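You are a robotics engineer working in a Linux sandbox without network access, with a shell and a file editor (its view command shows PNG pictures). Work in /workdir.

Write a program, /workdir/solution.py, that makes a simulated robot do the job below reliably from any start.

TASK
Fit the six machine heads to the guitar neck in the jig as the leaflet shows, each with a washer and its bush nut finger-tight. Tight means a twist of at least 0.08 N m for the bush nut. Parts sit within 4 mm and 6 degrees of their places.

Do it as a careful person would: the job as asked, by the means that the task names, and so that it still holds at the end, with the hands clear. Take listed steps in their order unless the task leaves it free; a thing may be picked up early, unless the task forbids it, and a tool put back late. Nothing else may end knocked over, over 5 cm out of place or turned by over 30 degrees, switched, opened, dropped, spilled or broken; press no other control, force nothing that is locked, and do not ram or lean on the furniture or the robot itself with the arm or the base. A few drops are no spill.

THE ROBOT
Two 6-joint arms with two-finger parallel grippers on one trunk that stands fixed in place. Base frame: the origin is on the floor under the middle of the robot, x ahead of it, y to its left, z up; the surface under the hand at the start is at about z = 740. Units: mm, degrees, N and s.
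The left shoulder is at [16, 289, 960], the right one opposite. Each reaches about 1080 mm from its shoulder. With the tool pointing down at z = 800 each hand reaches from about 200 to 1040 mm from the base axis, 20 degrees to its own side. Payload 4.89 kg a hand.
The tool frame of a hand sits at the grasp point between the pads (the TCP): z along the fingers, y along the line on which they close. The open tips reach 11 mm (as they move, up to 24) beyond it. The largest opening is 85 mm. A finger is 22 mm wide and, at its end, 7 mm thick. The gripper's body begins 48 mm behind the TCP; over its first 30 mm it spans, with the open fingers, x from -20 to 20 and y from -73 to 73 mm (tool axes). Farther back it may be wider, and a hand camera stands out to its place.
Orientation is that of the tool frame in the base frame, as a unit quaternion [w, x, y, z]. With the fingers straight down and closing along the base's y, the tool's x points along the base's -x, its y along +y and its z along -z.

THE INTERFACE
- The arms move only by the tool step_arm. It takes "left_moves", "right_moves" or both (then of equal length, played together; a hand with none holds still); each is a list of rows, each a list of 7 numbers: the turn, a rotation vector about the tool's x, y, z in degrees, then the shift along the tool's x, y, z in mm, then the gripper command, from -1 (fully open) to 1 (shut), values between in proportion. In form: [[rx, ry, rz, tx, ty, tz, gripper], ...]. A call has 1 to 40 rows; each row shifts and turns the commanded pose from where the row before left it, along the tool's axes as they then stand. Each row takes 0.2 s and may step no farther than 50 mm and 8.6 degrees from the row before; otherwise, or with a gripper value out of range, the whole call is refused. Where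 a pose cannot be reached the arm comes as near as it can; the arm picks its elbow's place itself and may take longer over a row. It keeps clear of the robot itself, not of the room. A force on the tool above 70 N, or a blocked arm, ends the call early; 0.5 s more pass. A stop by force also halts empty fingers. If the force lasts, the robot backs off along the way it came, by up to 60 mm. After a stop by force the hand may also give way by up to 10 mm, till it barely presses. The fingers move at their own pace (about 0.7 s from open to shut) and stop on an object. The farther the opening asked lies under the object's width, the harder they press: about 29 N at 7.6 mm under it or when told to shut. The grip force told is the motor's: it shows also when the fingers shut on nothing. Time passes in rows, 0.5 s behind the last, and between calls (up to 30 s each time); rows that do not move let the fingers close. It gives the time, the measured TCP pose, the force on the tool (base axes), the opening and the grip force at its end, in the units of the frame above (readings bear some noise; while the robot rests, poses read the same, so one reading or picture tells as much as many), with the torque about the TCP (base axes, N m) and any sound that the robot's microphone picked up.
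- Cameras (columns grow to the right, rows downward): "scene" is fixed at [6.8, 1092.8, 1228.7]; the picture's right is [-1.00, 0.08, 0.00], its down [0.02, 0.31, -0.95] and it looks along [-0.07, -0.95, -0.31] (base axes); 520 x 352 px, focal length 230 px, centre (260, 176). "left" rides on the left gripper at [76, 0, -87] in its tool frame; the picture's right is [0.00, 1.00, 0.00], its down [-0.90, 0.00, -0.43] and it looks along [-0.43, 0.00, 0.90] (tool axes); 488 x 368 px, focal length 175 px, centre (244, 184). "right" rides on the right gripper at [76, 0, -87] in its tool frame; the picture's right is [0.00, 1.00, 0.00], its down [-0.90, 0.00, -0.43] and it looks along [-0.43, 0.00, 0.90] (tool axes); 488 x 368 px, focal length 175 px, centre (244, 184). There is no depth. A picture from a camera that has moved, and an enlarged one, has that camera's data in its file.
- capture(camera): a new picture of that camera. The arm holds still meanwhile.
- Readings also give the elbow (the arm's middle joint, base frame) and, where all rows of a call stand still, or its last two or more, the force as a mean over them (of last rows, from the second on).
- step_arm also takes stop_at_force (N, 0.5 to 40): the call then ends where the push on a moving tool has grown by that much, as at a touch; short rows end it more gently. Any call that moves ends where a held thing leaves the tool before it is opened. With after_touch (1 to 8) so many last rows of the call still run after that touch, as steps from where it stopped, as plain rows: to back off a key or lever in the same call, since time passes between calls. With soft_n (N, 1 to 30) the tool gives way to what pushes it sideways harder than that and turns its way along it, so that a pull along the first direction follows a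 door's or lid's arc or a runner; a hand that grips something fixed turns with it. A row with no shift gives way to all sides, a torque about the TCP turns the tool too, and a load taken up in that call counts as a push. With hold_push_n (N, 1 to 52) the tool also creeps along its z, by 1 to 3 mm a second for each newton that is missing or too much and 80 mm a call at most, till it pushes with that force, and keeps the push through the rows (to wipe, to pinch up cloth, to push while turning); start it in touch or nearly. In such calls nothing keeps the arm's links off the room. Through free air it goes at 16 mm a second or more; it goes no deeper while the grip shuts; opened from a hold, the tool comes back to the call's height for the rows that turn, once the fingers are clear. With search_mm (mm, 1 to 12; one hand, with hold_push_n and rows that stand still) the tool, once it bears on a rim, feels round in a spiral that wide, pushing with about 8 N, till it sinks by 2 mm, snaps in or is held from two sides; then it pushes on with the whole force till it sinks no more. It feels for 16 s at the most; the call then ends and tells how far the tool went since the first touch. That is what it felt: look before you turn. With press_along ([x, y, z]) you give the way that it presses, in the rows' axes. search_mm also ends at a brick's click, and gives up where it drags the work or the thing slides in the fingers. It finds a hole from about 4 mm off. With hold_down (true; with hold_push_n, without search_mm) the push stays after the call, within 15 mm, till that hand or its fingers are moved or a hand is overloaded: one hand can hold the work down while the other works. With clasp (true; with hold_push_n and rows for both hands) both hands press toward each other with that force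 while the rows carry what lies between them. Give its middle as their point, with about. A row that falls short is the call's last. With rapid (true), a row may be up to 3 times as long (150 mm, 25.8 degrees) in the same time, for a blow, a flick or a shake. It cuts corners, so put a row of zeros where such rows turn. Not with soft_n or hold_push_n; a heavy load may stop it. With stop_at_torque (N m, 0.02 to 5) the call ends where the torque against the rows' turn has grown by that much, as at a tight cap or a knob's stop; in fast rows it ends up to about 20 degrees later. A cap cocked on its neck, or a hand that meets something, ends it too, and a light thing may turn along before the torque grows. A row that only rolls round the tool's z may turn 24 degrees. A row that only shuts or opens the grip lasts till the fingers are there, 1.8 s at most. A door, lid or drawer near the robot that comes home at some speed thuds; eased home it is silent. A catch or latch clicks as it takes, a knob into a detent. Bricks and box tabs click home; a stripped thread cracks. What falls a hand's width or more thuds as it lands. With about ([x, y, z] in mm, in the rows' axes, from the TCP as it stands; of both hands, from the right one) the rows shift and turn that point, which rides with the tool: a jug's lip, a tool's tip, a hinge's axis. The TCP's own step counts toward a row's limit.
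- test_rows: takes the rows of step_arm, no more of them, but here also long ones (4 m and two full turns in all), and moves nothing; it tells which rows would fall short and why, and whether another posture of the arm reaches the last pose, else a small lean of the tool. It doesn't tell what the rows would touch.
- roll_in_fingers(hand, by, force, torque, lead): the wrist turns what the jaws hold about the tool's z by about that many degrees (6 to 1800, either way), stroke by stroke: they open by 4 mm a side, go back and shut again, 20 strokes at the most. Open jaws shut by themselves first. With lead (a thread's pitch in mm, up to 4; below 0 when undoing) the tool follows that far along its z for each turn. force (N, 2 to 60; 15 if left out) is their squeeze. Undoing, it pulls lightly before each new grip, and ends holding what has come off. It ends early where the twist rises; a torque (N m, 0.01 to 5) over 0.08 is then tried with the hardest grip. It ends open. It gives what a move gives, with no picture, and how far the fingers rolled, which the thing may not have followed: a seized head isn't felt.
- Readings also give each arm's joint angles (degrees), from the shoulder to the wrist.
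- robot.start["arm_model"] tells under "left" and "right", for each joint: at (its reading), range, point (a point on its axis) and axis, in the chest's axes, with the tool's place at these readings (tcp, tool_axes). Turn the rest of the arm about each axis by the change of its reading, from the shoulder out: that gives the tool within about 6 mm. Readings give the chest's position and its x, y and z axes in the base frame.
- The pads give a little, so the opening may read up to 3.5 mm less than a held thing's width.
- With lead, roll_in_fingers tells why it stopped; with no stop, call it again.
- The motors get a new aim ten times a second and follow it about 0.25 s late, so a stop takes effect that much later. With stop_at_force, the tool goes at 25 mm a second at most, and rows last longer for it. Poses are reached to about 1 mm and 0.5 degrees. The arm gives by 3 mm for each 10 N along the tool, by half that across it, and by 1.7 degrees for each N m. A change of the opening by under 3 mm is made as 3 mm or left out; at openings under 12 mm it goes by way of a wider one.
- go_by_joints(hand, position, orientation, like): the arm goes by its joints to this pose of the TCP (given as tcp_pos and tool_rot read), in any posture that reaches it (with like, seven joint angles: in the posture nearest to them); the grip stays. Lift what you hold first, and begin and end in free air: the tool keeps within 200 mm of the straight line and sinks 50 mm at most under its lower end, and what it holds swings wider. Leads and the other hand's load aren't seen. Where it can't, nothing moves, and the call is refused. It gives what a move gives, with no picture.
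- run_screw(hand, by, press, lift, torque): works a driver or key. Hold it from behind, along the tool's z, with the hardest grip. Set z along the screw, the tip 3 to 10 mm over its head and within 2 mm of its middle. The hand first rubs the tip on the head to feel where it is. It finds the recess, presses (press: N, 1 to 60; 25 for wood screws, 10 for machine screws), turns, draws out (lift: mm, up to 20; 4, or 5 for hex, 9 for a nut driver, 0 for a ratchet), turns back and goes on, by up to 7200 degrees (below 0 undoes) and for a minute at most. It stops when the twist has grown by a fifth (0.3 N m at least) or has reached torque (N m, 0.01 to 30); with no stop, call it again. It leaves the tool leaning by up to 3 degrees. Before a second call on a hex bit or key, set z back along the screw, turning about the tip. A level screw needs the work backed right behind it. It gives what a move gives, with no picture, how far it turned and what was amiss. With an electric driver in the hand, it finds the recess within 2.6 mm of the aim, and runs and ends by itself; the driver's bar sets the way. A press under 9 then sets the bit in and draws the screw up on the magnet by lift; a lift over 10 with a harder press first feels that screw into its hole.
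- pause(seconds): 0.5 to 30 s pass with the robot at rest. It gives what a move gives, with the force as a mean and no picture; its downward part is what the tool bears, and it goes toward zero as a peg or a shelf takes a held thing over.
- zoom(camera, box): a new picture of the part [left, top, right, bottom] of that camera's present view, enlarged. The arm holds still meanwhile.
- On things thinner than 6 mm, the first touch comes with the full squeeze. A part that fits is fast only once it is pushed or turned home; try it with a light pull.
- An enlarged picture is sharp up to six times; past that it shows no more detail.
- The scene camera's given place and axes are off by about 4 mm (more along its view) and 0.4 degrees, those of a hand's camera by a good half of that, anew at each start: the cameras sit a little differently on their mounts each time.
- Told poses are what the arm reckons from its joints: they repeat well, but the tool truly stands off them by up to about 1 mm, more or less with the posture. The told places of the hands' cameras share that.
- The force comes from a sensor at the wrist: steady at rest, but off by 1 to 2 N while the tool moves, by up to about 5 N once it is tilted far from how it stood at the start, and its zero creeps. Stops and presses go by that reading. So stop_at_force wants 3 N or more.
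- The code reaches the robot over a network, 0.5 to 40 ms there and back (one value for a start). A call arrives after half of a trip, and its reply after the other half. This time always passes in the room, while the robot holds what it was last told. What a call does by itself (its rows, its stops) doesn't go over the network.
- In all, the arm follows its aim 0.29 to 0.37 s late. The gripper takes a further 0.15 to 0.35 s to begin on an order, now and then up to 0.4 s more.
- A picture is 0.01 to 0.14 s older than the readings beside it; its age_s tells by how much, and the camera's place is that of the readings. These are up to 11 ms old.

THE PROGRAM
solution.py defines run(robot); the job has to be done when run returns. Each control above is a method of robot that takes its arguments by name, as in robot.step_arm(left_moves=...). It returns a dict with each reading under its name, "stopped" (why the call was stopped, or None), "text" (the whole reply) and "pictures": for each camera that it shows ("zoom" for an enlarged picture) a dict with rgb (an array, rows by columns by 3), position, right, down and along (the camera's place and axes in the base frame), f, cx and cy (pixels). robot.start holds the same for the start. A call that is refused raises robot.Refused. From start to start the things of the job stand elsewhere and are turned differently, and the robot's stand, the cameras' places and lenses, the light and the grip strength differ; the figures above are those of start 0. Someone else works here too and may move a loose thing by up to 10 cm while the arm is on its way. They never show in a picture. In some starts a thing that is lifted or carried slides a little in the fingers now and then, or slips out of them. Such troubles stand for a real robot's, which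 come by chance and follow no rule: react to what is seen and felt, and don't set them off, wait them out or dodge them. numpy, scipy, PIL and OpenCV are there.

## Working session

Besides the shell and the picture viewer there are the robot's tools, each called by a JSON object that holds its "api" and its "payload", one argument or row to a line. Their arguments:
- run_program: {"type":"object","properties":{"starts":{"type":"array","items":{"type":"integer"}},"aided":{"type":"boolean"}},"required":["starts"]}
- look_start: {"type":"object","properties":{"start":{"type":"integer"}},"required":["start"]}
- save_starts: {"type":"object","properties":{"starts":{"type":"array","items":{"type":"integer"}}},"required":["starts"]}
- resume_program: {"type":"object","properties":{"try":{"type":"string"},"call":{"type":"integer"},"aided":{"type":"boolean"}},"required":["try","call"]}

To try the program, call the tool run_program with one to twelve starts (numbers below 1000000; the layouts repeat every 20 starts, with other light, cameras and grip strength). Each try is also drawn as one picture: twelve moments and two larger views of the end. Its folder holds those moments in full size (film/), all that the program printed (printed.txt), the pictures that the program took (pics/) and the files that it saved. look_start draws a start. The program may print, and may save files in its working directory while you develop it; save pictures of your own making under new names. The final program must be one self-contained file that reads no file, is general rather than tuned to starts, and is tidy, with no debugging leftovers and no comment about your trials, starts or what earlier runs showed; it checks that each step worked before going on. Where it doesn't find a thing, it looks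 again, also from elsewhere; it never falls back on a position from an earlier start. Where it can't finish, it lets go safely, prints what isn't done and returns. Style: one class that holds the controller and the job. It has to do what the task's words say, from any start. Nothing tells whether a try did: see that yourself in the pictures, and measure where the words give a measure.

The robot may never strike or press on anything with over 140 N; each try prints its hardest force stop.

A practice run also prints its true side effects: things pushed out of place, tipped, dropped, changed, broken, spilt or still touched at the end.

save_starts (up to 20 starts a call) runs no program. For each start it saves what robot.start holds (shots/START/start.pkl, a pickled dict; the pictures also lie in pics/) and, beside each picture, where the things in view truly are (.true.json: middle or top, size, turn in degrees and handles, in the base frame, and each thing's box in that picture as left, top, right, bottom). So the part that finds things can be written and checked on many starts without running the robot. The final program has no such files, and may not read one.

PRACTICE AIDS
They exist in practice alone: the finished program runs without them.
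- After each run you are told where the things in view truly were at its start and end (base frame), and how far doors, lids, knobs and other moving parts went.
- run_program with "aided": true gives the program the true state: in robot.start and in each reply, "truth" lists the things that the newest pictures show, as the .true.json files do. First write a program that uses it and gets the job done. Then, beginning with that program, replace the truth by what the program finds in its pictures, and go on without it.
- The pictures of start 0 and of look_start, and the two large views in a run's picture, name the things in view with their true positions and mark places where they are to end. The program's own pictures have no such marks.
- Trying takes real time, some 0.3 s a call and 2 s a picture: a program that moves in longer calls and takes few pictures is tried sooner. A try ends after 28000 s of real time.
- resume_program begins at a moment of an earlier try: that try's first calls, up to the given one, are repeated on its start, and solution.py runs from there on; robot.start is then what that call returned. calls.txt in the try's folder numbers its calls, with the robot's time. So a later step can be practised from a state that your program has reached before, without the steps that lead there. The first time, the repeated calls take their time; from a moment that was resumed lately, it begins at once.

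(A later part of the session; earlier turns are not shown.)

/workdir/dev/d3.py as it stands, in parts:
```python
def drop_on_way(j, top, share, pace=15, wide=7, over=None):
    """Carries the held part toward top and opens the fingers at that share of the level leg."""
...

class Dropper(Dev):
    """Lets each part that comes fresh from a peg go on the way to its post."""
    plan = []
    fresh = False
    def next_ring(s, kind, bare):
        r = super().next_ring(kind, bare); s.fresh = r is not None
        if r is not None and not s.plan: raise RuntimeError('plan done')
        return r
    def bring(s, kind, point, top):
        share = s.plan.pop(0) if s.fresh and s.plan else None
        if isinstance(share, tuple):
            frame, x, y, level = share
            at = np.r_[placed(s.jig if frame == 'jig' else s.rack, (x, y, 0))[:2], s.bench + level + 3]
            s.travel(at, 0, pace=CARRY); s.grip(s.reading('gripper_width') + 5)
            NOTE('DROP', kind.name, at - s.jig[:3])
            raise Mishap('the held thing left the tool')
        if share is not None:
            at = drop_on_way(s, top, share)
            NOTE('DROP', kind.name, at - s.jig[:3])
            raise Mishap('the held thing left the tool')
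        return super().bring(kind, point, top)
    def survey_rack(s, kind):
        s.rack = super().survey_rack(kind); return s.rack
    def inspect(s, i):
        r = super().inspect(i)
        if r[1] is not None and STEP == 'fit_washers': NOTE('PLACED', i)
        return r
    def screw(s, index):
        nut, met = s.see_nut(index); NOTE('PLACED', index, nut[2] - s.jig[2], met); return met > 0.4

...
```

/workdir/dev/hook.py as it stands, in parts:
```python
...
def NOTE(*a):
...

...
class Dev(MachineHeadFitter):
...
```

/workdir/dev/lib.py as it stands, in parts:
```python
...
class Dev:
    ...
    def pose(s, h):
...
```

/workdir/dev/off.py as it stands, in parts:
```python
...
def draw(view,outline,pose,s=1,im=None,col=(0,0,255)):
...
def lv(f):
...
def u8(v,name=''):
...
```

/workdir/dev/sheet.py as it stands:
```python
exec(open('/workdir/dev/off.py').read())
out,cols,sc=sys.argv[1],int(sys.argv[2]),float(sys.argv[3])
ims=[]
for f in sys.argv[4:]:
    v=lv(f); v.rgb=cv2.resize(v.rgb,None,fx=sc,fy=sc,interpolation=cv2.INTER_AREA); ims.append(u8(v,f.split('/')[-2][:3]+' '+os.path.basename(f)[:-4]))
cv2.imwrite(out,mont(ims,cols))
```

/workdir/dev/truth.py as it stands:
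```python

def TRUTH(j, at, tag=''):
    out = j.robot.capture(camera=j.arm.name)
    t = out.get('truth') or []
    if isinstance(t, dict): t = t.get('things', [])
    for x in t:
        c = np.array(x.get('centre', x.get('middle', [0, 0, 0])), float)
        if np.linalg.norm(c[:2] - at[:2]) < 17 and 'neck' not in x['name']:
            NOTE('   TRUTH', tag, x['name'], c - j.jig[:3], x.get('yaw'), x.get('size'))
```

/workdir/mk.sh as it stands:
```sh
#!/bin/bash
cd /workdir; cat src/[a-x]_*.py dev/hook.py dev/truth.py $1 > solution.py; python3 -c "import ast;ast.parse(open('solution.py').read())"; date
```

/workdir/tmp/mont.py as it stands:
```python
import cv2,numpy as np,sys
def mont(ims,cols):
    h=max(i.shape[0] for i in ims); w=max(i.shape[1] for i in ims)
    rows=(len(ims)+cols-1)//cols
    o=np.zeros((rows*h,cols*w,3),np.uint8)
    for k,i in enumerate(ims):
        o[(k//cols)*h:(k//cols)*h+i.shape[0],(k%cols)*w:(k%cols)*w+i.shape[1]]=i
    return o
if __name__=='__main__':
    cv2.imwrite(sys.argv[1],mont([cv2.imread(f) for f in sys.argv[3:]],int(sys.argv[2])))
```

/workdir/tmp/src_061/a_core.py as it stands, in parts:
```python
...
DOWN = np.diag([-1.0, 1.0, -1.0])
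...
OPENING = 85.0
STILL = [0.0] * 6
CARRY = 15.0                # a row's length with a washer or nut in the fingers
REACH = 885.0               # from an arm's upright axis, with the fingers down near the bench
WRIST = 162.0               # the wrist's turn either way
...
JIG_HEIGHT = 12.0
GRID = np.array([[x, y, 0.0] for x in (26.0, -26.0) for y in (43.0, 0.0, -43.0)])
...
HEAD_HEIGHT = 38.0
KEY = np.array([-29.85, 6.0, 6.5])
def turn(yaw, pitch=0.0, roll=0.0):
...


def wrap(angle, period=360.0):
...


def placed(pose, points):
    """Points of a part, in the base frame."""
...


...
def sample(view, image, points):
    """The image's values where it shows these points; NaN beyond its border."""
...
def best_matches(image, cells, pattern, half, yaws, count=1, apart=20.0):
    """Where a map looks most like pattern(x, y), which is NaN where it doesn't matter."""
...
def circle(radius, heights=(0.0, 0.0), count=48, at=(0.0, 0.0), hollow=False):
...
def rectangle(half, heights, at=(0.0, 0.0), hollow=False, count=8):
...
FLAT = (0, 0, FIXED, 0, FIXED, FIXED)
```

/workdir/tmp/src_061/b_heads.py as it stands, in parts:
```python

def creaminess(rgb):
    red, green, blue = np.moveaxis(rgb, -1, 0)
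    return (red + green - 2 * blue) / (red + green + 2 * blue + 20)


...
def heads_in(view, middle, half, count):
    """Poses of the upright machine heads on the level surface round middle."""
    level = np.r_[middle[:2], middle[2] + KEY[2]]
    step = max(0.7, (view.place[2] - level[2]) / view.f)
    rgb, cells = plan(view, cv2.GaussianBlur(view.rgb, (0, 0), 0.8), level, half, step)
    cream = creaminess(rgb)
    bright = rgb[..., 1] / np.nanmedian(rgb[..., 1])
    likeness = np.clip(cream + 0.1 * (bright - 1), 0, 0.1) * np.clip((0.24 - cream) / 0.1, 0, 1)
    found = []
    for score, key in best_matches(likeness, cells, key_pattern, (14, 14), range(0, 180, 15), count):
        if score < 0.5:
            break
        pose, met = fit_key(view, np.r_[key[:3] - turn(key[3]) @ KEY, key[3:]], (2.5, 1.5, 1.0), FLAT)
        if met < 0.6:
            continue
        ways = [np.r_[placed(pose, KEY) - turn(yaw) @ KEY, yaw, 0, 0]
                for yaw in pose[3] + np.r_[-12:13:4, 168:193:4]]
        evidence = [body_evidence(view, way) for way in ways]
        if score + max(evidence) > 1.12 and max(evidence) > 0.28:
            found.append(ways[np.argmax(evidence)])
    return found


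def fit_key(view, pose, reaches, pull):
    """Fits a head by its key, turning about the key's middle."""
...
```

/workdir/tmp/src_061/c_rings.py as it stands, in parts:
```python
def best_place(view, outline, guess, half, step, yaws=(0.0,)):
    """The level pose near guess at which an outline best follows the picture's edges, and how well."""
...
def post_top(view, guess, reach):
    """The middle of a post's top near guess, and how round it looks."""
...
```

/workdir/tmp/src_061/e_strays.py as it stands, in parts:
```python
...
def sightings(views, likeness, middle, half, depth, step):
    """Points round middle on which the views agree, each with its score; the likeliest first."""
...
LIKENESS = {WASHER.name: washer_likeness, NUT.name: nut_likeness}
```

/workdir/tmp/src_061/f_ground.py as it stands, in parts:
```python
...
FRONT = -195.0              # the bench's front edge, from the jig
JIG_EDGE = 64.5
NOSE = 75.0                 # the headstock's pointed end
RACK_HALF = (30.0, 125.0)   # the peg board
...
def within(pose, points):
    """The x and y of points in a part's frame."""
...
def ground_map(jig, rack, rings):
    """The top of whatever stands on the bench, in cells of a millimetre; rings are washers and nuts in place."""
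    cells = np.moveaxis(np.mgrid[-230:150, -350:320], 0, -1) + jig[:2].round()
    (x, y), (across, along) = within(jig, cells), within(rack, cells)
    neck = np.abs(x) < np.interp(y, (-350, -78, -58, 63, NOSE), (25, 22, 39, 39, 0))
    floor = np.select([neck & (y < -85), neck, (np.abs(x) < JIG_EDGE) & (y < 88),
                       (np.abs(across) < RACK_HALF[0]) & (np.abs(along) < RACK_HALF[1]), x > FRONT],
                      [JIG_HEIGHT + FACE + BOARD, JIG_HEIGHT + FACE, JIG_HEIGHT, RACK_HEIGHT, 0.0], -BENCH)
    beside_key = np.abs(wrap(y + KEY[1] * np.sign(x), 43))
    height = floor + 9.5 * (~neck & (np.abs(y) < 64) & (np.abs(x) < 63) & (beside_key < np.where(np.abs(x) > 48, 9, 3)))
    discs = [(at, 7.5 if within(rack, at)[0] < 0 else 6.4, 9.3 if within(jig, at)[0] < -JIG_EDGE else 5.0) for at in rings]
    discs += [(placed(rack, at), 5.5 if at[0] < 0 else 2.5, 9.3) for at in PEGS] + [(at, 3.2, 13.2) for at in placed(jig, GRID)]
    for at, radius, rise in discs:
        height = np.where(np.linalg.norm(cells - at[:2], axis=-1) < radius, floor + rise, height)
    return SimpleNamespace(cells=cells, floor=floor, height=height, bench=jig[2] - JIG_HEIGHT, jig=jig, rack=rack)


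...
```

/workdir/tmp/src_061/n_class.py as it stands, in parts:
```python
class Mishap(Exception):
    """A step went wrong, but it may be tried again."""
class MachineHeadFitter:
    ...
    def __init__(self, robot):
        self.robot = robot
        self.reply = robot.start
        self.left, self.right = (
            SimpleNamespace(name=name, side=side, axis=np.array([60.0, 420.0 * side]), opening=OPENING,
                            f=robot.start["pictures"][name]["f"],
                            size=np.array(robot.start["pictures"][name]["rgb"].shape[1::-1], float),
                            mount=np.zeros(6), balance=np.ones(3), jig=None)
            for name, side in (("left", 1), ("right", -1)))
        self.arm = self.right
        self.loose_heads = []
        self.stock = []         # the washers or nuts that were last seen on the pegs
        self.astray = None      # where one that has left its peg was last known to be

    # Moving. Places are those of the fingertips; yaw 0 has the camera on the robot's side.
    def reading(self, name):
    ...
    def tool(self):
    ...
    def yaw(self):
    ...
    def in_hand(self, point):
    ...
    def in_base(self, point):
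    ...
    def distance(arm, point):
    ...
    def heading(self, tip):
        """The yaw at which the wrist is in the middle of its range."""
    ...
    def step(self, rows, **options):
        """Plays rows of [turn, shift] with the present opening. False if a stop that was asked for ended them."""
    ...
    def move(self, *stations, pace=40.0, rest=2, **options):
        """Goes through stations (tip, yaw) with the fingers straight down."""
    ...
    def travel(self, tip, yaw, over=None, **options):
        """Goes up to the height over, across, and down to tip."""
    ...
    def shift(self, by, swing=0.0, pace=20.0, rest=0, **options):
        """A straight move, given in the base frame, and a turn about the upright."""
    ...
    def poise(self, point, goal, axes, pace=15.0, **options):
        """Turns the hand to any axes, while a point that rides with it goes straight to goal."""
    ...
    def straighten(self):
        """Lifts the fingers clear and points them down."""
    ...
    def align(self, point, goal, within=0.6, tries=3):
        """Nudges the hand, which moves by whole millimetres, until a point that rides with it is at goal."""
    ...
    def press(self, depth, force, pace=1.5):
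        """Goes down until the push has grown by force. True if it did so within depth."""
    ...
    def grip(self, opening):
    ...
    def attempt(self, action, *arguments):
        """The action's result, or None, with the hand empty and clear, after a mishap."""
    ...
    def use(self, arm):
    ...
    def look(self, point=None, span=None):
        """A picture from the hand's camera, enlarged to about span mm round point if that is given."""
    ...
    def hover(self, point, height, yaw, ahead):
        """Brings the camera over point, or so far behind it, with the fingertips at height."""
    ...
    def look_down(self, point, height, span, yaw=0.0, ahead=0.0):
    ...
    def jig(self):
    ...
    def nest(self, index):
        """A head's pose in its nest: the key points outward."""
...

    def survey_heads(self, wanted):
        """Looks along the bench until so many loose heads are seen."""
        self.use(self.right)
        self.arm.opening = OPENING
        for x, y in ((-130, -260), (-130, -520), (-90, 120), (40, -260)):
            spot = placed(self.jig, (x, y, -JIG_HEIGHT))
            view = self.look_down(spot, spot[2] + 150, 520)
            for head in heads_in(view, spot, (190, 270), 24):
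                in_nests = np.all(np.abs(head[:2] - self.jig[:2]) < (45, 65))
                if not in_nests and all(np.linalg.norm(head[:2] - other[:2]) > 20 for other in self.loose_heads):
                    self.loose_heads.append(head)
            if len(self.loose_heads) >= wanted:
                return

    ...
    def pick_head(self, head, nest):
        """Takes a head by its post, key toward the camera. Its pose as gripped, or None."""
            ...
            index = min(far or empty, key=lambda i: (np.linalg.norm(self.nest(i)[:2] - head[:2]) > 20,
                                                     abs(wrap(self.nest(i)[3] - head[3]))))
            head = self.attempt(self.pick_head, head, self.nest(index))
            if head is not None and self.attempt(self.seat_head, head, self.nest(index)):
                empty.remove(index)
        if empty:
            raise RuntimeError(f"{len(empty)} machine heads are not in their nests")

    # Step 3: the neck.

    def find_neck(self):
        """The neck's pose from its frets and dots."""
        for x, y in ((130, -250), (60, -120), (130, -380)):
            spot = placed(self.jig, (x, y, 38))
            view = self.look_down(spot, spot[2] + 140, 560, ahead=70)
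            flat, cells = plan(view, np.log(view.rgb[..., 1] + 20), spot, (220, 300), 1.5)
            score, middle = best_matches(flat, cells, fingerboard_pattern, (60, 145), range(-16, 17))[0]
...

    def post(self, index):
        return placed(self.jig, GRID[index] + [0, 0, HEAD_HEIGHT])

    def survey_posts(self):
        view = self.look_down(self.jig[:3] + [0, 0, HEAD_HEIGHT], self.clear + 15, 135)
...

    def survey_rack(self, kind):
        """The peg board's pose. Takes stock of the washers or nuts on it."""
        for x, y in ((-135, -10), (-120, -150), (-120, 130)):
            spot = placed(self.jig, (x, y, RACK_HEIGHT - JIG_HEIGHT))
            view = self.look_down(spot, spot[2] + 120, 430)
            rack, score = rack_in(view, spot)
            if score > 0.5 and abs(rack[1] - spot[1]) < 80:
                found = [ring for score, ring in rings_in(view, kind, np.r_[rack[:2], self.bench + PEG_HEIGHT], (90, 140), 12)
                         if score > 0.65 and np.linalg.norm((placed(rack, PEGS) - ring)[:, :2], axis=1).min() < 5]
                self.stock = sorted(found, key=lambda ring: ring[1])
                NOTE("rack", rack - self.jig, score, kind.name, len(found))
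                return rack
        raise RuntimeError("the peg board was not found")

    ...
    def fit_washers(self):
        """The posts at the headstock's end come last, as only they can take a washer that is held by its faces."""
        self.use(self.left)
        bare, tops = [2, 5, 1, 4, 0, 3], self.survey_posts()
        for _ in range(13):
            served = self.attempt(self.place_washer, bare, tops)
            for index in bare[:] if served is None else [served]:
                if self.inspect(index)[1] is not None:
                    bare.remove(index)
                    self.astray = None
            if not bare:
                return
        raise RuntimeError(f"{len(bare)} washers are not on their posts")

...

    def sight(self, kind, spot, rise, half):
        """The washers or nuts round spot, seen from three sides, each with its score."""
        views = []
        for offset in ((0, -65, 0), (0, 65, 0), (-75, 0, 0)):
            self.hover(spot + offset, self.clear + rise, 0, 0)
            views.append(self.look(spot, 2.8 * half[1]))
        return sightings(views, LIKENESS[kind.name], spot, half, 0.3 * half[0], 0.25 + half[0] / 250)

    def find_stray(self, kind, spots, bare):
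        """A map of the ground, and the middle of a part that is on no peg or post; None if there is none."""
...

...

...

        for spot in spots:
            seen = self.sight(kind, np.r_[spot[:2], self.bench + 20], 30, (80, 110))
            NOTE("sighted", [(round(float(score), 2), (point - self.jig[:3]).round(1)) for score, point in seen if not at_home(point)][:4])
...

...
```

```bash
cd /workdir && cat > dev/x3.py <<'E'

LIMIT = 200
def run(robot):
    j = Dev(robot, '/workdir/runs/021_start12/state_set_up.pkl')
    j.survey_heads(6)
    j.grasp_twist = lambda head, nest: wrap(head[3] - j.want)
    spots = []
    for i, (head, twist) in enumerate(zip(j.loose_heads, (0, 90, 180, 270, 45, 220))):
        j.want = j.heading(head) + np.clip(wrap(head[3] - twist - j.heading(head)), -160, 160)
        head = j.pick_head(head, None)
        NOTE('PICK', None if head is None else wrap(head[3] - j.yaw()))
        if head is None: continue
        spot = placed(j.jig, (0, -105 - 62 * i, 0))
        j.travel(spot + [0, 0, 60], -90, j.jig[2] + 70)
        j.poise(np.zeros(3), spot + [0, 0, 50], turn(-90, 65) @ DOWN)
        j.press(40, 3, pace=3)
        NOTE('DOWN', j.tool()[0] - spot, j.reading('joint angles'))
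        j.grip(30.0)
        j.straighten()
        spots.append(spot)
    j.arm.opening = OPENING
    for spot in spots:
        j.look_down(spot, j.clear + 10, 130)
    for spot in (spots[1], spots[4]):
        for offset in ((0, -65, 0), (0, 65, 0), (-75, 0, 0)):
            j.hover(spot + offset, j.clear + 30, 0, 0)
            j.look(spot, 300)
E
./mk.sh dev/x3.py
```

```text
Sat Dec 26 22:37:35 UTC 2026
```

{"api": "resume_program", "payload": {
  "try": "021_start12",
  "call": 31
}}

```text
start 12: the program crashed; ended at 159 s after 46 calls; force stops 0; side effects: none; picture: runs/062_start12/film.png
truly, at the start (base frame, mm): guitar neck middle [740.0, -253.0, 779.0], turned -91.0 degrees; machine head middle [480.0, -122.0, 759.0], turned 72.0 degrees; machine head middle [443.0, -196.0, 759.0], turned 94.0 degrees; washer middle [458.0, 107.0, 757.0], turned -98.0 degrees; machine head middle [488.0, -242.0, 759.0], turned 86.0 degrees; washer middle [453.0, 66.0, 757.0], turned -98.0 degrees; machine head middle [454.0, -303.0, 759.0], turned 101.0 degrees; washer middle [447.0, 24.0, 757.0], turned -98.0 degrees; machine head middle [453.0, -367.0, 759.0], turned -111.0 degrees; washer middle [442.0, -17.0, 757.0], turned -98.0 degrees; machine head middle [451.0, -464.0, 759.0], turned 150.0 degrees; washer middle [436.0, -59.0, 757.0], turned -98.0 degrees; bush nut middle [498.0, 145.0, 753.0], turned -98.0 degrees; bush nut middle [492.0, 103.0, 753.0], turned -98.0 degrees; bush nut middle [487.0, 61.0, 753.0], turned -98.0 degrees; bush nut middle [481.0, 20.0, 753.0], turned -98.0 degrees
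truly, at the end (base frame, mm): guitar neck middle [740.0, -253.0, 779.0], turned -91.0 degrees; washer middle [464.0, 149.0, 757.0], turned -98.0 degrees; washer middle [458.0, 107.0, 757.0], turned -98.0 degrees; machine head middle [584.0, -118.0, 765.0], turned -120.0 degrees; washer middle [453.0, 66.0, 757.0], turned -98.0 degrees; machine head middle [575.0, -278.0, 771.0], turned 98.0 degrees; bush nut middle [498.0, 145.0, 753.0], turned -98.0 degrees; bush nut middle [492.0, 103.0, 753.0], turned -98.0 degrees; bush nut middle [487.0, 61.0, 753.0], turned -98.0 degrees; bush nut middle [481.0, 20.0, 753.0], turned -98.0 degrees; neck stand middle [740.0, -262.0, 753.0], turned -91.0 degrees; white parts box right back ear middle [490.0, 515.0, 741.0], turned to 0.0 degrees (shut 90.0, open 0.0); leaflet middle [916.0, -113.0, 873.0], turned -91.0 degrees; white parts box right side middle [490.0, 622.0, 741.0], turned to -0.0 degrees (shut 90.0, open 0.0); white parts box right lid wing middle [500.0, 409.0, 741.0], turned to 0.0 degrees (shut 90.0, open 0.0); white parts box back wall middle [602.0, 515.0, 741.0], turned to -0.0 degrees (shut 90.0, open 0.0)
truly, parts that move: white parts box right back ear turns from 90 (shut) to 0 (open) degrees: 0 at the start, 0 to 0 on the way, 0 at the end; white parts box right side turns from 90 (shut) to 0 (open) degrees: -0 at the start, -0 to -0 on the way, -0 at the end; white parts box right lid wing turns from 90 (shut) to 0 (open) degrees: 0 at the start, 0 to 0 on the way, 0 at the end; white parts box back wall turns from 90 (shut) to 0 (open) degrees: -0 at the start, -0 to -0 on the way, -0 at the end
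[72.8 #39] PICK -2.22
[83.5 #42] DOWN [ 0.37 -0.18 17.02] [ -0.4  46.1   0.  114.6 160.   25.5  89.2]
[94.9 #49] PICK 85.47
[104.1 #52] DOWN [ 0.28  0.27 19.02] [ -7.   42.2   0.  116.3 143.4  26.2  73.4]
[113.1 #57] PICK None
[120.8 #59] PICK None
[127.2 #63] PICK 46.49
[140.3 #66] DOWN [ 0.12  0.27 23.32] [-26.5  38.    0.  111.5 106.1  35.9  40.5]
[149.0 #71] PICK None
Traceback (most recent call last):
  File "solution.py", line 1717, in run
    for spot in (spots[1], spots[4]):
                           ~~~~~^^^
IndexError: list index out of range
```

```bash
cd /workdir && R=$(ls -d runs/062*) && python dev/sheet.py tmp/s1.png 3 1 $R/v*_run.pkl
```

```text
(no output)
```

View /workdir/tmp/s1.png

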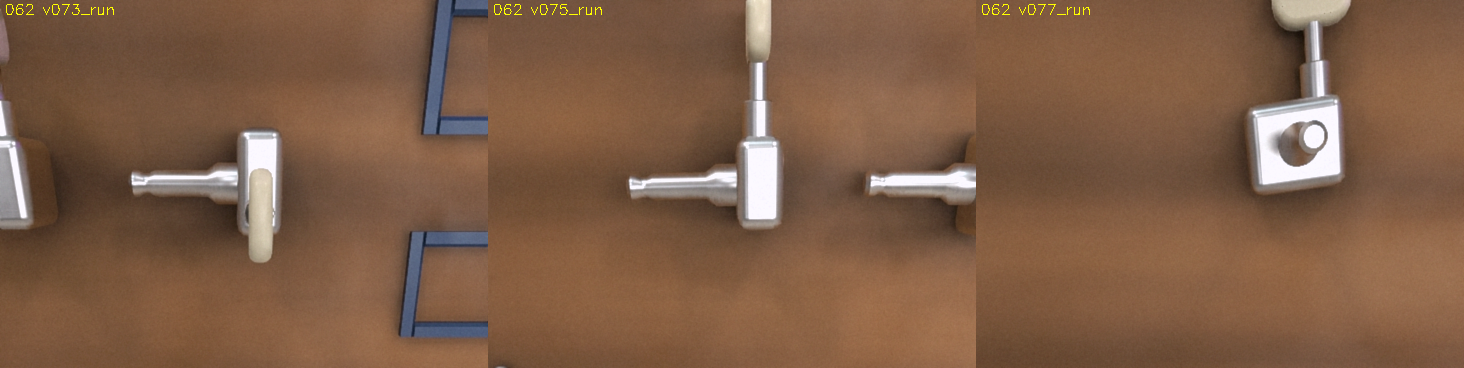

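```bash
cd /workdir && cat >> src/b_heads.py <<'E'


def key_likeness(rgb, step):
    """For each cell, how much more of a key's colour there is in a key-sized patch than farther round it."""
    mask = np.nan_to_num(ivory(rgb)).astype(np.float32)
    return 2.2 * (cv2.GaussianBlur(mask, (0, 0), 3.5 / step) - cv2.GaussianBlur(mask, (0, 0), 9 / step))


# A head that lies on its side, from the ground under its post's outer half; the post points along -x.
LYING = np.vstack([rectangle((9, 3), (11, 11), (2, 0), count=16)[32:], rectangle((8, 3), (11, 11), count=4)[4:8],
                   rectangle((3, 5), (11, 11), (16, 0))[16:], rectangle((5.4, 10), (21, 21), (24.6, 0))[:16]])
E
python - <<'E'
import re
p='/workdir/src/b_heads.py'; s=open(p).read()
s=s.replace('''def creaminess(rgb):
    red, green, blue = np.moveaxis(rgb, -1, 0)
    return (red + green - 2 * blue) / (red + green + 2 * blue + 20)
''','''def ivory(rgb):
    """How much like a key's colour each cell is, from 0 to 1."""
    red, green, blue = np.moveaxis(rgb, -1, 0)
    cream = (red + green - 2 * blue) / (red + green + 2 * blue + 20)
    return np.clip(10 * cream + green / np.nanmedian(green) - 1, 0, 1) * np.clip(2.4 - 10 * cream, 0, 1)
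''')
s=s.replace('''    cream = creaminess(rgb)
    bright = rgb[..., 1] / np.nanmedian(rgb[..., 1])
    likeness = np.clip(cream + 0.1 * (bright - 1), 0, 0.1) * np.clip((0.24 - cream) / 0.1, 0, 1)
''','')
s=s.replace("best_matches(likeness, cells, key_pattern","best_matches(ivory(rgb), cells, key_pattern")
open(p,'w').write(s)
E
cat > tmp/q.py <<'E'
exec(open('/workdir/dev/off.py').read())
import time
for f in sorted(glob.glob('/workdir/runs/061_start3[6789]/v*_pick_head.pkl')):
    v=lv(f); tip=v.tool[0]; out=[]
    for level in (v.jig[2]-12, v.jig[2]):
        mid=np.r_[(tip+v.tool[1]@[25,0,0])[:2],level]
        for h in heads_in(v,mid,(35,35),2):
            h=fit_key(v,h,(1.0,0.8),FLAT)[0]
            top,sc=post_top(v,h[:3]+[0,0,HEAD_HEIGHT],2.0)
            out.append((int(level-v.jig[2]),(top-h[:3])[:2].round(1),round(float(sc),2)))
    print(f[-32:],out)
ims=[]
for f in sorted(glob.glob('/workdir/runs/062_start12/v*_run.pkl'))+sorted(glob.glob('/workdir/runs/060_start12/v*_run.pkl'))+['/workdir/runs/061_start36/v140_survey_heads.pkl','/workdir/runs/061_start36/v120_survey_heads.pkl']:
    v=lv(f); t=time.time()
    mid=np.r_[v.place[:2],v.jig[2]]
    if '062' in f:
        p,sc=best_place(v,LYING,mid,(36,36,0),0.8,range(0,360,5)); print(f[-20:],p-v.jig,sc,time.time()-t)
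        ims.append(draw(v,LYING,p,1))
    else: ims.append(u8(v))
    k=key_likeness(v.rgb,np.linalg.norm(v.place[2]-mid[2])/v.f)
    ims.append(cv2.applyColorMap((np.clip(k,0,1)*255).astype(np.uint8),cv2.COLORMAP_JET))
cv2.imwrite('/workdir/tmp/s1.png',mont([cv2.resize(i,None,fx=.75,fy=.75) for i in ims],4))
E
python tmp/q.py
```

```text
s/061_start36/v037_pick_head.pkl [(-12, array([ 0.6, -0.1]), 0.64)]
s/061_start36/v043_pick_head.pkl [(-12, array([0.3, 0.6]), 0.81)]
s/061_start36/v055_pick_head.pkl [(-12, array([0.7, 0.2]), 0.67)]
s/061_start36/v066_pick_head.pkl [(-12, array([ 0.6, -0.2]), 0.71)]
s/061_start36/v079_pick_head.pkl [(-12, array([ 0.1, -0.6]), 0.8)]
s/061_start36/v085_pick_head.pkl []
s/061_start36/v091_pick_head.pkl [(-12, array([ 0.5, -0.2]), 0.6)]
s/061_start36/v102_pick_head.pkl [(-12, array([-0.1, -0.6]), 0.87)]
s/061_start36/v108_pick_head.pkl [(-12, array([0.1, 0.6]), 0.76)]
s/061_start36/v122_pick_head.pkl [(0, array([-0.8,  0.3]), 0.24)]
s/061_start36/v126_pick_head.pkl [(0, array([-0.7,  0.2]), 0.19)]
s/061_start36/v130_pick_head.pkl [(0, array([-0.5,  0.5]), 0.1)]
s/061_start36/v134_pick_head.pkl [(0, array([-0.8,  0.8]), 0.14)]
s/061_start36/v144_pick_head.pkl [(0, array([-0.7,  0.4]), 0.9)]
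s/061_start36/v148_pick_head.pkl [(0, array([-0.7,  0.4]), 0.27)]
s/061_start36/v152_pick_head.pkl [(0, array([-0.7,  0.7]), 0.14)]
s/061_start37/v037_pick_head.pkl [(-12, array([ 0.6, -0.5]), 0.6)]
s/061_start37/v050_pick_head.pkl [(-12, array([0.9, 0.2]), 0.53)]
s/061_start37/v061_pick_head.pkl [(-12, array([ 0.9, -0.1]), 0.45)]
s/061_start37/v072_pick_head.pkl [(-12, array([-0.9,  0.1]), 0.68)]
s/061_start37/v084_pick_head.pkl [(-12, array([-0.9, -0.2]), 0.77)]
s/061_start37/v095_pick_head.pkl [(-12, array([0.4, 0.6]), 0.74)]
s/061_start38/v037_pick_head.pkl [(-12, array([-0.6,  0.7]), 0.76)]
s/061_start38/v049_pick_head.pkl [(-12, array([-0.6, -0.7]), 0.72)]
s/061_start38/v062_pick_head.pkl [(-12, array([-0.3, -0.9]), 0.68)]
s/061_start38/v074_pick_head.pkl [(-12, array([0.9, 0.2]), 0.63)]
s/061_start38/v085_pick_head.pkl [(-12, array([0.9, 0.2]), 0.6)]
s/061_start38/v097_pick_head.pkl [(-12, array([0.4, 0.7]), 0.72)]
s/061_start39/v037_pick_head.pkl [(-12, array([0.9, 0.1]), 0.69)]
s/061_start39/v049_pick_head.pkl [(-12, array([ 0.7, -0.2]), 0.68)]
s/061_start39/v060_pick_head.pkl [(-12, array([0.8, 0.2]), 0.7)]
s/061_start39/v075_pick_head.pkl [(-12, array([ 0.8, -0.1]), 0.77)]
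s/061_start39/v088_pick_head.pkl [(-12, array([-0.6,  0.6]), 0.77)]
s/061_start39/v100_pick_head.pkl [(-12, array([-0.8, -0.4]), 0.75)]
s/061_start39/v108_pick_head.pkl [(-12, array([ 0.3, -0.8]), 0.78)]
s/061_start39/v110_pick_head.pkl [(-12, array([ 0.3, -0.8]), 0.83)]
start12/v073_run.pkl [   0.079 -126.042    0.      90.015   -0.       0.   ] 0.8053220458393385 3.6212351322174072
start12/v075_run.pkl [   0.356 -185.274    0.      90.015   -0.       0.   ] 0.7891726863053509 3.6375887393951416
start12/v077_run.pkl [ -26.04  -332.278    0.      15.015   -0.       0.   ] 0.541170801730268 3.5729267597198486
```

View /workdir/tmp/s1.png

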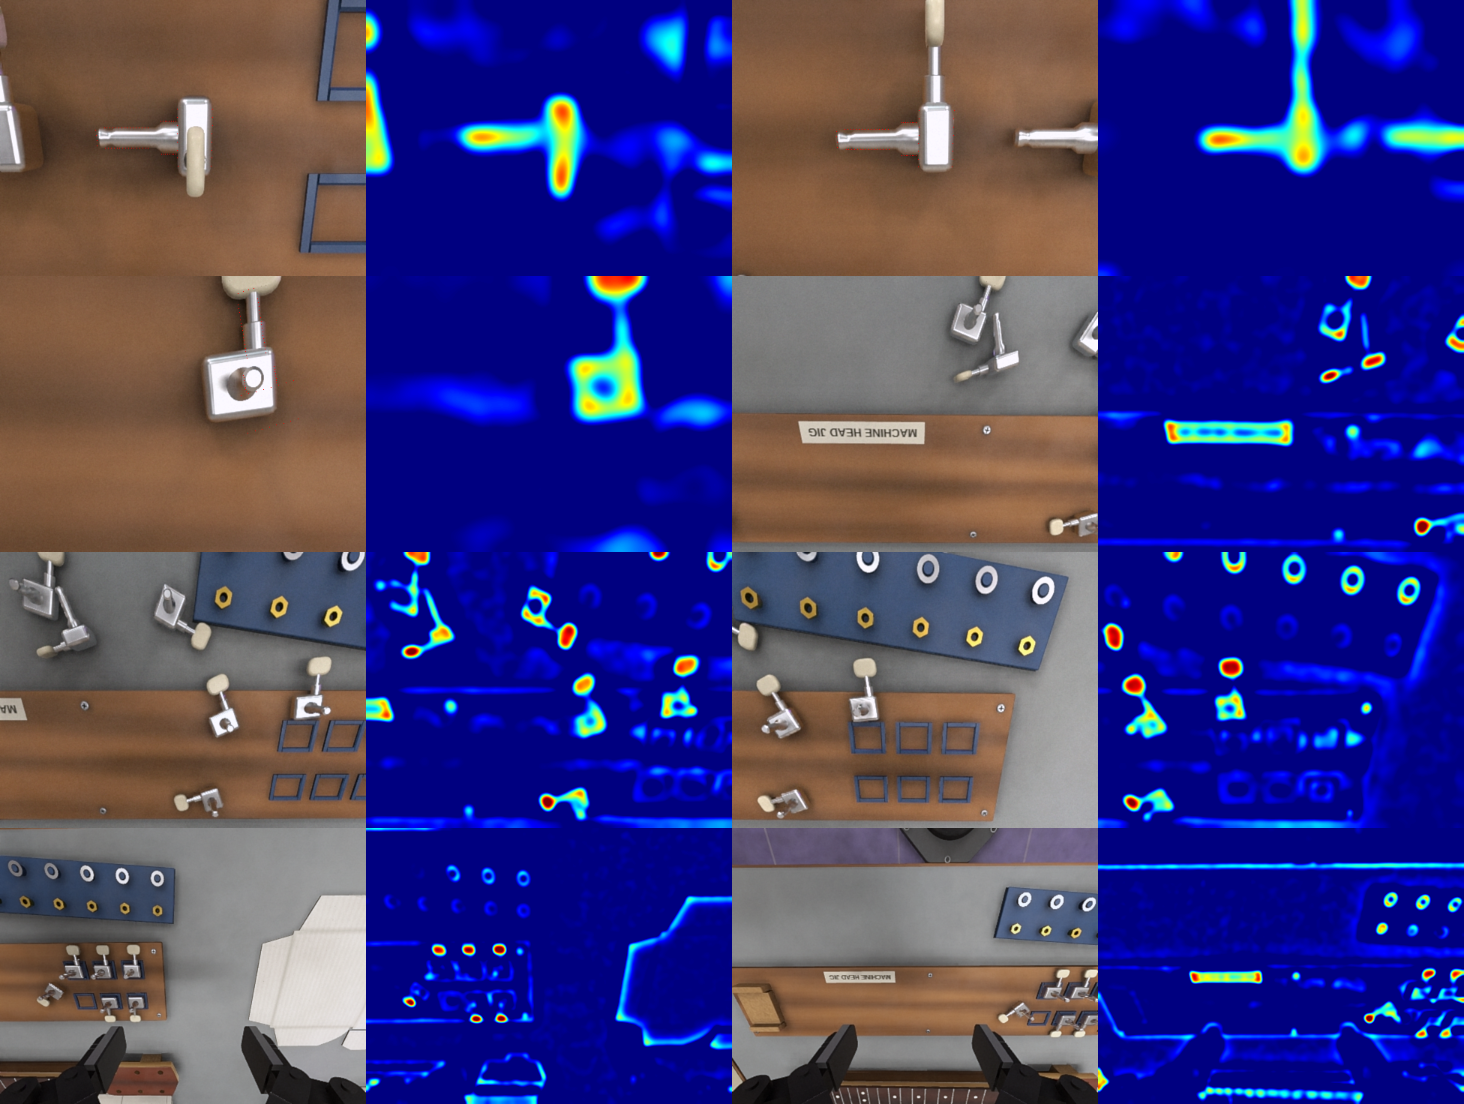

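```bash
cd /workdir && cat > tmp/q.py <<'E'
exec(open('/workdir/dev/off.py').read())
def lr(c): c=c+8; return np.round([np.log(c[1]/c[2]),np.log(c[0]/c[1]),c[1]],2)
for d in sorted(glob.glob('/workdir/runs/061_start*'))+sorted(glob.glob('/workdir/runs/02[01]_start*')):
    fs=sorted(glob.glob(d+'/v*_survey_heads.pkl'))
    if not fs: continue
    v=lv(fs[0]); j=v.jig
    hs=heads_in(v,placed(j,(-130,-260,-12)),(190,270),24)
    ks=np.array([lr(sample(v,v.rgb,placed(h,KEY+np.c_[circle(3)[:,:2],np.zeros(48)])).mean(0)) for h in hs])
    lab=np.nanpercentile(sample(v,v.rgb,placed(j,np.stack(np.meshgrid(np.arange(-56,-46),np.arange(-340,-280),[0]),-1).reshape(-1,3))),80,axis=0)
    wood=np.nanmedian(sample(v,v.rgb,placed(j,np.stack(np.meshgrid(np.arange(-30,30),np.arange(-300,-200),[0]),-1).reshape(-1,3))),axis=0)
    print(d[-12:],len(hs),ks.min(0),ks.max(0),'label',lr(lab),'wood',lr(wood))
E
python tmp/q.py
```

```text
/061_start36 5 [  0.08   0.02 185.25] [  0.13   0.07 242.9 ] label [  0.07   0.04 187.48] wood [  0.35   0.32 119.67]
/061_start37 5 [  0.1    0.06 161.63] [  0.15   0.08 222.01] label [  0.09   0.06 162.01] wood [  0.35   0.34 104.27]
/061_start38 5 [  0.08  -0.   187.24] [  0.15   0.06 259.34] label [  0.09   0.04 196.16] wood [  0.38   0.32 131.87]
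/061_start39 4 [  0.12   0.05 203.61] [  0.15   0.07 234.28] label [  0.09   0.05 195.17] wood [  0.37   0.34 113.98]
s/020_start1 5 [  0.01  -0.01 163.67] [  0.12   0.06 214.44] label [  0.06   0.04 173.86] wood [  0.36   0.31 112.74]
s/020_start2 5 [  0.1    0.04 202.59] [  0.13   0.06 237.3 ] label [  0.07   0.04 189.17] wood [  0.34   0.33 111.66]
s/020_start4 5 [  0.11   0.03 209.32] [  0.13   0.06 253.14] label [  0.07   0.05 208.08] wood [  0.36   0.32 132.58]
s/020_start5 6 [ -0.05   0.   225.91] [  0.12   0.05 256.17] label [  0.06   0.04 219.88] wood [  0.36   0.3  141.08]
s/020_start6 5 [  0.06  -0.   208.32] [  0.13   0.06 250.1 ] label [  0.07   0.04 209.04] wood [  0.35   0.31 130.37]
s/020_start7 5 [  0.08   0.04 215.04] [  0.13   0.06 240.22] label [  0.07   0.05 194.43] wood [  0.35   0.32 120.99]
/021_start10 5 [  0.12   0.06 209.29] [  0.15   0.08 232.43] label [  0.09   0.06 187.89] wood [  0.36   0.34 117.3 ]
/021_start11 5 [  0.04  -0.04 182.71] [  0.19   0.07 260.21] label [  0.11   0.04 212.34] wood [  0.41   0.32 130.78]
/021_start12 5 [  0.08   0.02 212.55] [  0.13   0.06 249.35] label [  0.07   0.05 195.87] wood [  0.36   0.33 122.81]
/021_start13 5 [  0.1    0.05 183.02] [  0.13   0.07 225.54] label [  0.07   0.05 187.65] wood [  0.35   0.32 118.55]
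/021_start14 6 [  0.07   0.03 206.44] [  0.13   0.06 248.48] label [  0.07   0.05 198.6 ] wood [  0.35   0.32 123.12]
s/021_start8 4 [  0.09  -0.01 222.2 ] [  0.15   0.06 259.45] label [  0.09   0.04 215.27] wood [  0.37   0.31 137.63]
```

```bash
cd /workdir && python - <<'E'
p='/workdir/src/b_heads.py'; s=open(p).read()
a=s.index('def key_likeness'); b=s.index('# A head that lies')
s=s[:a]+'''def key_likeness(rgb, step):
    """For each cell, how much more of a key's hue there is in a key-sized patch than farther round it."""
    red, green, blue = np.moveaxis(np.log(np.nan_to_num(rgb) + 8), -1, 0)
    limits = [(green - blue - 0.03) / 0.06, (0.3 - green + blue) / 0.08, (0.18 - red + green) / 0.06, (green - 4.5) / 0.3]
    mask = np.clip(limits, 0, 1).prod(0).astype(np.float32)
    return 2.2 * (cv2.GaussianBlur(mask, (0, 0), 3.5 / step) - cv2.GaussianBlur(mask, (0, 0), 9 / step))


'''+s[b:]
open(p,'w').write(s)

p='/workdir/src/n_class.py'; s=open(p).read()
s=s.replace('''        self.loose_heads = []
        self.stock = []         # the washers or nuts that were last seen on the pegs
        self.astray = None      # where one that has left its peg was last known to be
''','''        self.empty = list(range(6))     # the nests that still lack a head
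        self.loose_heads = []
        self.stock = []                 # the washers or nuts that were last seen on the pegs
        self.astray = None              # where a part that is on its way, or has fallen, was last known to be
''')
a=s.index('    def survey_heads'); b=s.index('    # Step 3: the neck.')
s=s[:a]+'''    def on_jig(self, point):
        x, y = within(self.jig, point)
        return abs(x) < JIG_EDGE and y < JIG_END

    def standing(self, view, middle, half, count):
        """The heads round middle that are upright on the bench or on the jig, but for those that have been seated."""
        seated = placed(self.jig, np.delete(GRID, self.empty, axis=0))
        return [head for level in (self.bench, self.jig[2]) for head in heads_in(view, np.r_[middle[:2], level], half, count)
                if self.on_jig(head) == (level > self.bench) and np.all(np.linalg.norm((seated - head[:3])[:, :2], axis=1) > 15)]

    def survey_heads(self):
        """Looks along the bench until a loose head is seen for each empty nest."""
        self.use(self.right)
        self.arm.opening = OPENING
        for x, y in ((-130, -260), (-130, -520), (-90, 120), (40, -260)):
            spot = placed(self.jig, (x, y, -JIG_HEIGHT))
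            view = self.look_down(spot, spot[2] + 150, 520)
            for head in self.standing(view, spot, (190, 270), 24):
                if all(np.linalg.norm(head[:2] - other[:2]) > 20 for other in self.loose_heads):
                    self.loose_heads.append(head)
            if len(self.loose_heads) >= len(self.empty):
                return

    def grasp_twist(self, *poses):
        """The least turn of a head in the hand that keeps the wrist in range at these poses."""
        return min(range(-45, 46, 3), key=lambda twist: abs(twist) + 100 * sum(
            max(0, abs(wrap(pose[3] - twist - self.heading(pose))) - WRIST) for pose in poses))

    def pick_head(self, head, nest):
        """Takes a head by its post, key toward the camera. Its pose as gripped, or None."""
        self.arm.opening = 24.0
        for _ in range(3):
            yaw = head[3] - self.grasp_twist(head, nest)
            self.travel(np.r_[head[:2], self.clear], yaw)
            view = self.look(placed(head, KEY / 2 + [0, 0, 6]), 110)
            seen = self.standing(view, placed(head, KEY), (35, 35), 2)
            if not seen:
                return None
            nearest = min(seen, key=lambda pose: np.linalg.norm(pose[:2] - head[:2]))
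            before, head = head, fit_key(view, nearest, (1.0, 0.8), FLAT)[0]
            if np.linalg.norm(head[:2] - before[:2]) < 6 and abs(wrap(head[3] - before[3])) < 10:
                break
        else:
            return None
        self.astray = head[:3].copy()
        top, met = post_top(view, head[:3] + [0, 0, HEAD_HEIGHT], 1.6)
        NOTE("upright", top - head[:3], met)
        if met < 0.4:
            raise Mishap("the head does not stand level")
        self.move((head[:3] + [0, 0, HEAD_HEIGHT + 6], yaw), (head[:3] + [0, 0, 18], yaw), pace=12, rest=0)
        self.align(np.zeros(3), head[:3] + [0, 0, 18], within=0.9)
        if not 2.0 < self.grip(0.0) < 7.5:
            raise Mishap("the head's post was not gripped")
        tip, axes = self.tool()
        head[:3] -= axes[:, 1] * (axes[:, 1] @ (head[:3] - tip))
        return head

    def seat_head(self, head, nest):
        """Carries the gripped head to its nest and sets it in. True if it then stands there."""
        foot, twist = self.in_hand(head), wrap(head[3] - self.yaw())
        self.travel(nest[:3] + [0, 0, foot[2] + 7], nest[3] - twist, self.jig[2] + HEAD_HEIGHT + 8 + foot[2], pace=2 * CARRY)
        self.astray = nest[:3]
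        guess = np.r_[self.in_base(foot), self.yaw() + twist, 0, 0]
        view = self.look(placed(guess, KEY / 2 + [0, 0, 6]), 75)
        head, met = fit_key(view, guess, (3, 1.5, 0.8), FLAT)
        NOTE("in hand", head - guess, met)
        foot = self.in_hand(head) * [1, 0, 1]
        key = placed(head, KEY) - self.in_base(foot)
        twist = wrap(np.degrees(np.arctan2(key[1], key[0]) - np.arctan2(KEY[1], KEY[0])) - self.yaw())
        aim = placed(nest, (-0.4, 0, 4))
        self.move((aim - self.in_base(foot) + self.tool()[0], nest[3] - twist), rest=0)
        self.align(foot, aim)
        self.step([STILL] * 4, hold_push_n=5)
        if self.in_base(foot)[2] > nest[2] + 0.7:
            self.step([[0, 0, 0, x, y, 0] for x, y in ((1, 0), (0, 1), (0, -1), (0, -1), (0, 1), (-1, 0))], hold_push_n=5)
        self.grip(20.0)
        self.shift([0, 0, self.clear - self.tool()[0][2]], rest=2)
        view = self.look(placed(nest, KEY / 2 + [0, 0, 6]), 90)
        seen, met = fit_key(view, nest, (3, 1.5, 0.8), FLAT)
        top = (post_top(view, nest[:3] + [0, 0, HEAD_HEIGHT], 6)[0] - nest[:3]) @ turn(nest[3])
        foot = (seen[:3] - nest[:3]) @ turn(nest[3])
        NOTE("check", foot, wrap(seen[3] - nest[3]), met, top)
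        return met > 0.7 and all(-2.0 < at[0] < 0.8 and abs(at[1]) < 1.1 for at in (top, foot))

    def place_head(self):
        """Takes the next loose head to an empty nest. That nest, or None if the head does not stand in it."""
        far = [i for i in self.empty if self.distance(self.right, self.nest(i)) > REACH]
        if far or any(self.distance(self.right, head) > REACH for head in self.loose_heads):
            self.use(self.left)
            self.loose_heads.sort(key=lambda pose: (not self.on_jig(pose), self.distance(self.left, pose)))
        else:
            self.use(self.right)
        head = self.loose_heads.pop(0)
        index = min(far or self.empty, key=lambda i: (np.linalg.norm(self.nest(i)[:2] - head[:2]) > 20,
                                                      abs(wrap(self.nest(i)[3] - head[3]))))
        head = self.pick_head(head, self.nest(index))
        return index if head is not None and self.seat_head(head, self.nest(index)) else None

    def see_posts(self):
        """From above the jig: each post's top, or None where none stands in its place."""
        view = self.look_down(self.jig[:3] + [0, 0, HEAD_HEIGHT], self.clear + 15, 135)
        found = [post_top(view, self.post(index), 2) for index in range(6)]
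        NOTE("posts", np.array([(top - self.post(i))[:2] for i, (top, _) in enumerate(found)]).ravel(), np.array([score for _, score in found]))
        return [top if met > 0.45 else None for top, met in found]

    def fit_heads(self):
        for _ in range(24):
            if not self.loose_heads and self.astray is None:
                self.survey_heads()
            if not self.loose_heads or self.astray is not None:
                self.attempt(self.recover_head)
                continue
            index = self.attempt(self.place_head)
            if index is not None:
                self.empty.remove(index)
                self.astray = None
            if not self.empty:
                self.empty = [index for index, top in enumerate(self.see_posts()) if top is None]
            if not self.empty:
                return
        raise RuntimeError(f"{len(self.empty)} machine heads are not in their nests")

    # A head that has slipped from the fingers, or has not gone into its nest.

    def find_key(self, spots):
        """The middle of a key that belongs to no head whose place is known, or None."""
        known = [placed(head, KEY) for head in (*self.loose_heads, *(self.nest(i) for i in range(6) if i not in self.empty))]
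        self.arm.opening = OPENING
        for spot in spots:
            seen = self.sight(key_likeness, np.r_[spot[:2], self.bench + 27], 30, (85, 110))
            NOTE("keys", [(round(float(score), 2), (key - self.jig[:3]).round(1)) for score, key in seen][:9])
            for score, key in seen:
                ground = self.jig[2] if self.on_jig(key) else self.bench
                if score > 0.42 and key[2] > ground + 2.5 and all(np.linalg.norm(key - other) > 7 for other in known):
                    return key
        return None

    def move_by_key(self, key, spot):
        """Feels for a way down round a key, lifts its head by it however that lies, and sets it down at spot."""
        self.arm.opening = 25.0
        for yaw in (0, 90, 45, -45):
            self.travel(np.r_[key[:2], max(self.clear, key[2] + 16)], yaw, max(self.clear, key[2] + 16), rest=0)
            if not self.press(self.tool()[0][2] - key[2] + 3.5, 4, pace=4) or self.tool()[0][2] < key[2] - 2:
                break
        NOTE("key reached", yaw, self.tool()[0] - key)
        if self.grip(0.0) < 2:
            raise Mishap("the key was not gripped")
        NOTE("key gripped", self.reading("gripper_width"))
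        self.shift([0, 0, 16], pace=4)
        self.travel(np.r_[spot[:2], key[2] + 24], yaw, key[2] + 58, pace=CARRY, rest=0)
        self.astray = spot
        self.press(key[2] + 24 - spot[2], 3, pace=3)
        self.grip(self.reading("gripper_width") + 14)

    def stand_up(self, spot):
        """Stands up a head that lies on the jig's bare top, by rolling the hand with its post. Its pose."""
        self.use(self.right)
        for _ in range(4):
            self.arm.opening = OPENING
            view = self.look_down(spot, self.clear + 25, 190)
            for head in self.standing(view, spot, (65, 85), 3):
                return head
            post, met = best_place(view, LYING, spot, (48, 48, 0), 0.9, range(0, 360, 5))
            NOTE("lying", post - self.jig, met)
            if met < 0.55:
                break
            swing = wrap(post[3] - self.heading(post))
            self.arm.opening = 20.0
            self.travel(np.r_[post[:2], self.clear], self.heading(post) + np.clip(swing, -WRIST, WRIST), rest=0)
            self.press(self.clear - post[2] - 2.5, 4, pace=4)
            if not 2.0 < self.grip(0.0) < 11:
                raise Mishap("the head's post was not gripped")
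            NOTE("post gripped", self.tool()[0] - post[:3], self.reading("gripper_width"))
            self.travel(spot + [0, 0, 45], -90, spot[2] + 45, pace=2 * CARRY, rest=0)
            self.poise(np.zeros(3), spot + [0, 0, 45], turn(-90, 68) @ DOWN)
            self.press(35, 3, pace=3)
            self.grip(30.0)
            self.straighten()
        raise Mishap("the head does not stand up")

    def recover_head(self):
        """Finds a head that is astray, and puts it first among the loose ones once it stands level."""
        everywhere = placed(self.jig, [(x, y, 0) for y in (0, -190, -380, -570) for x in (0, -130)])
        last, self.astray = self.astray, None
        key = self.find_key(everywhere if last is None else [last])
        if key is None and last is None:
            raise RuntimeError(f"{len(self.empty)} machine heads were not found")
        if key is None:
            return
        self.use(self.right if self.distance(self.right, key) < REACH else self.left)
        view = self.look_down(key, self.clear + 15, 150)
        level = [head for head in self.standing(view, key, (25, 25), 1) if np.linalg.norm(placed(head, KEY) - key) < 3
                 and post_top(view, head[:3] + [0, 0, HEAD_HEIGHT], 1.6)[1] > 0.45]
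        NOTE("STRAY", "head", key - self.jig[:3], len(level))
        if not level:
            spot = placed(self.jig, (0, -170, 0))
            self.move_by_key(key, spot)
            level = [self.stand_up(spot)]
        self.loose_heads.insert(0, level[0])
        self.astray = None

'''+s[b:]
a=s.index('    def post(self, index)'); b=s.index('    def survey_rack')
s=s[:a]+s[b:]
s=s.replace('''    def on_jig(self, point):''','''    def post(self, index):
        return placed(self.jig, GRID[index] + [0, 0, HEAD_HEIGHT])

    def on_jig(self, point):''')
s=s.replace('''        bare, tops = [2, 5, 1, 4, 0, 3], self.survey_posts()
''','''        bare, tops = [2, 5, 1, 4, 0, 3], self.see_posts()
        if any(top is None for top in tops):
            raise RuntimeError("a post does not stand through its hole")
''')
s=s.replace('''    def sight(self, kind, spot, rise, half):
        """The washers or nuts round spot, seen from three sides, each with its score."""''','''    def sight(self, likeness, spot, rise, half):
        """The parts of that likeness round spot, seen from three sides, each with its score."""''')
s=s.replace("sightings(views, LIKENESS[kind.name], spot","sightings(views, likeness, spot").replace("self.sight(kind, ","self.sight(LIKENESS[kind.name], ")
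open(p,'w').write(s)
p='/workdir/src/f_ground.py'; s=open(p).read()
s=s.replace("JIG_EDGE = 64.5\n","JIG_EDGE, JIG_END = 64.5, 88.0\n").replace("(y < 88)","(y < JIG_END)")
open(p,'w').write(s)
E
grep -n "survey_posts\|creaminess" src/*.py dev/hook.py dev/d3.py
python - <<'E'
s=open('/workdir/dev/d3.py').read()
open('/workdir/dev/x4.py','w').write(s[:s.index('class Dropper')]+'''
LIMIT = 420
class HeadDropper(Dev):
    """Lets heads go on the way: plan holds, for each carry, None or the distance short of the nest."""
    plan = [None, None, None, 6, 25, 48, 75, None, 14, 36, 100, None, 60, None]
    def seat_head(s, head, nest):
        foot = s.in_hand(head)
        short = s.plan.pop(0) if s.plan else None
        if short is None: return super().seat_head(head, nest)
        over = s.jig[2] + HEAD_HEIGHT + 8 + foot[2]
        start = placed(s.jig, (-120, -200, 0))
        yaw = nest[3] - wrap(head[3] - s.yaw()) * 1.0
        s.travel(np.r_[start[:2], over], yaw - 25, over, pace=30, rest=0)
        at = drop_on_way(s, nest, 1 - short / np.linalg.norm((start - nest[:3])[:2]), pace=30, wide=12, over=over)
        NOTE('DROP', at - s.jig[:3])
        raise Mishap('the held thing left the tool')
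def run(robot):
    j = HeadDropper(robot, '/workdir/runs/021_start12/state_set_up.pkl')
    try: j.fit_heads()
    except RuntimeError as e: NOTE('ENDED', e)
''')
E
./mk.sh dev/x4.py
```

```text
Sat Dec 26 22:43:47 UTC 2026
```

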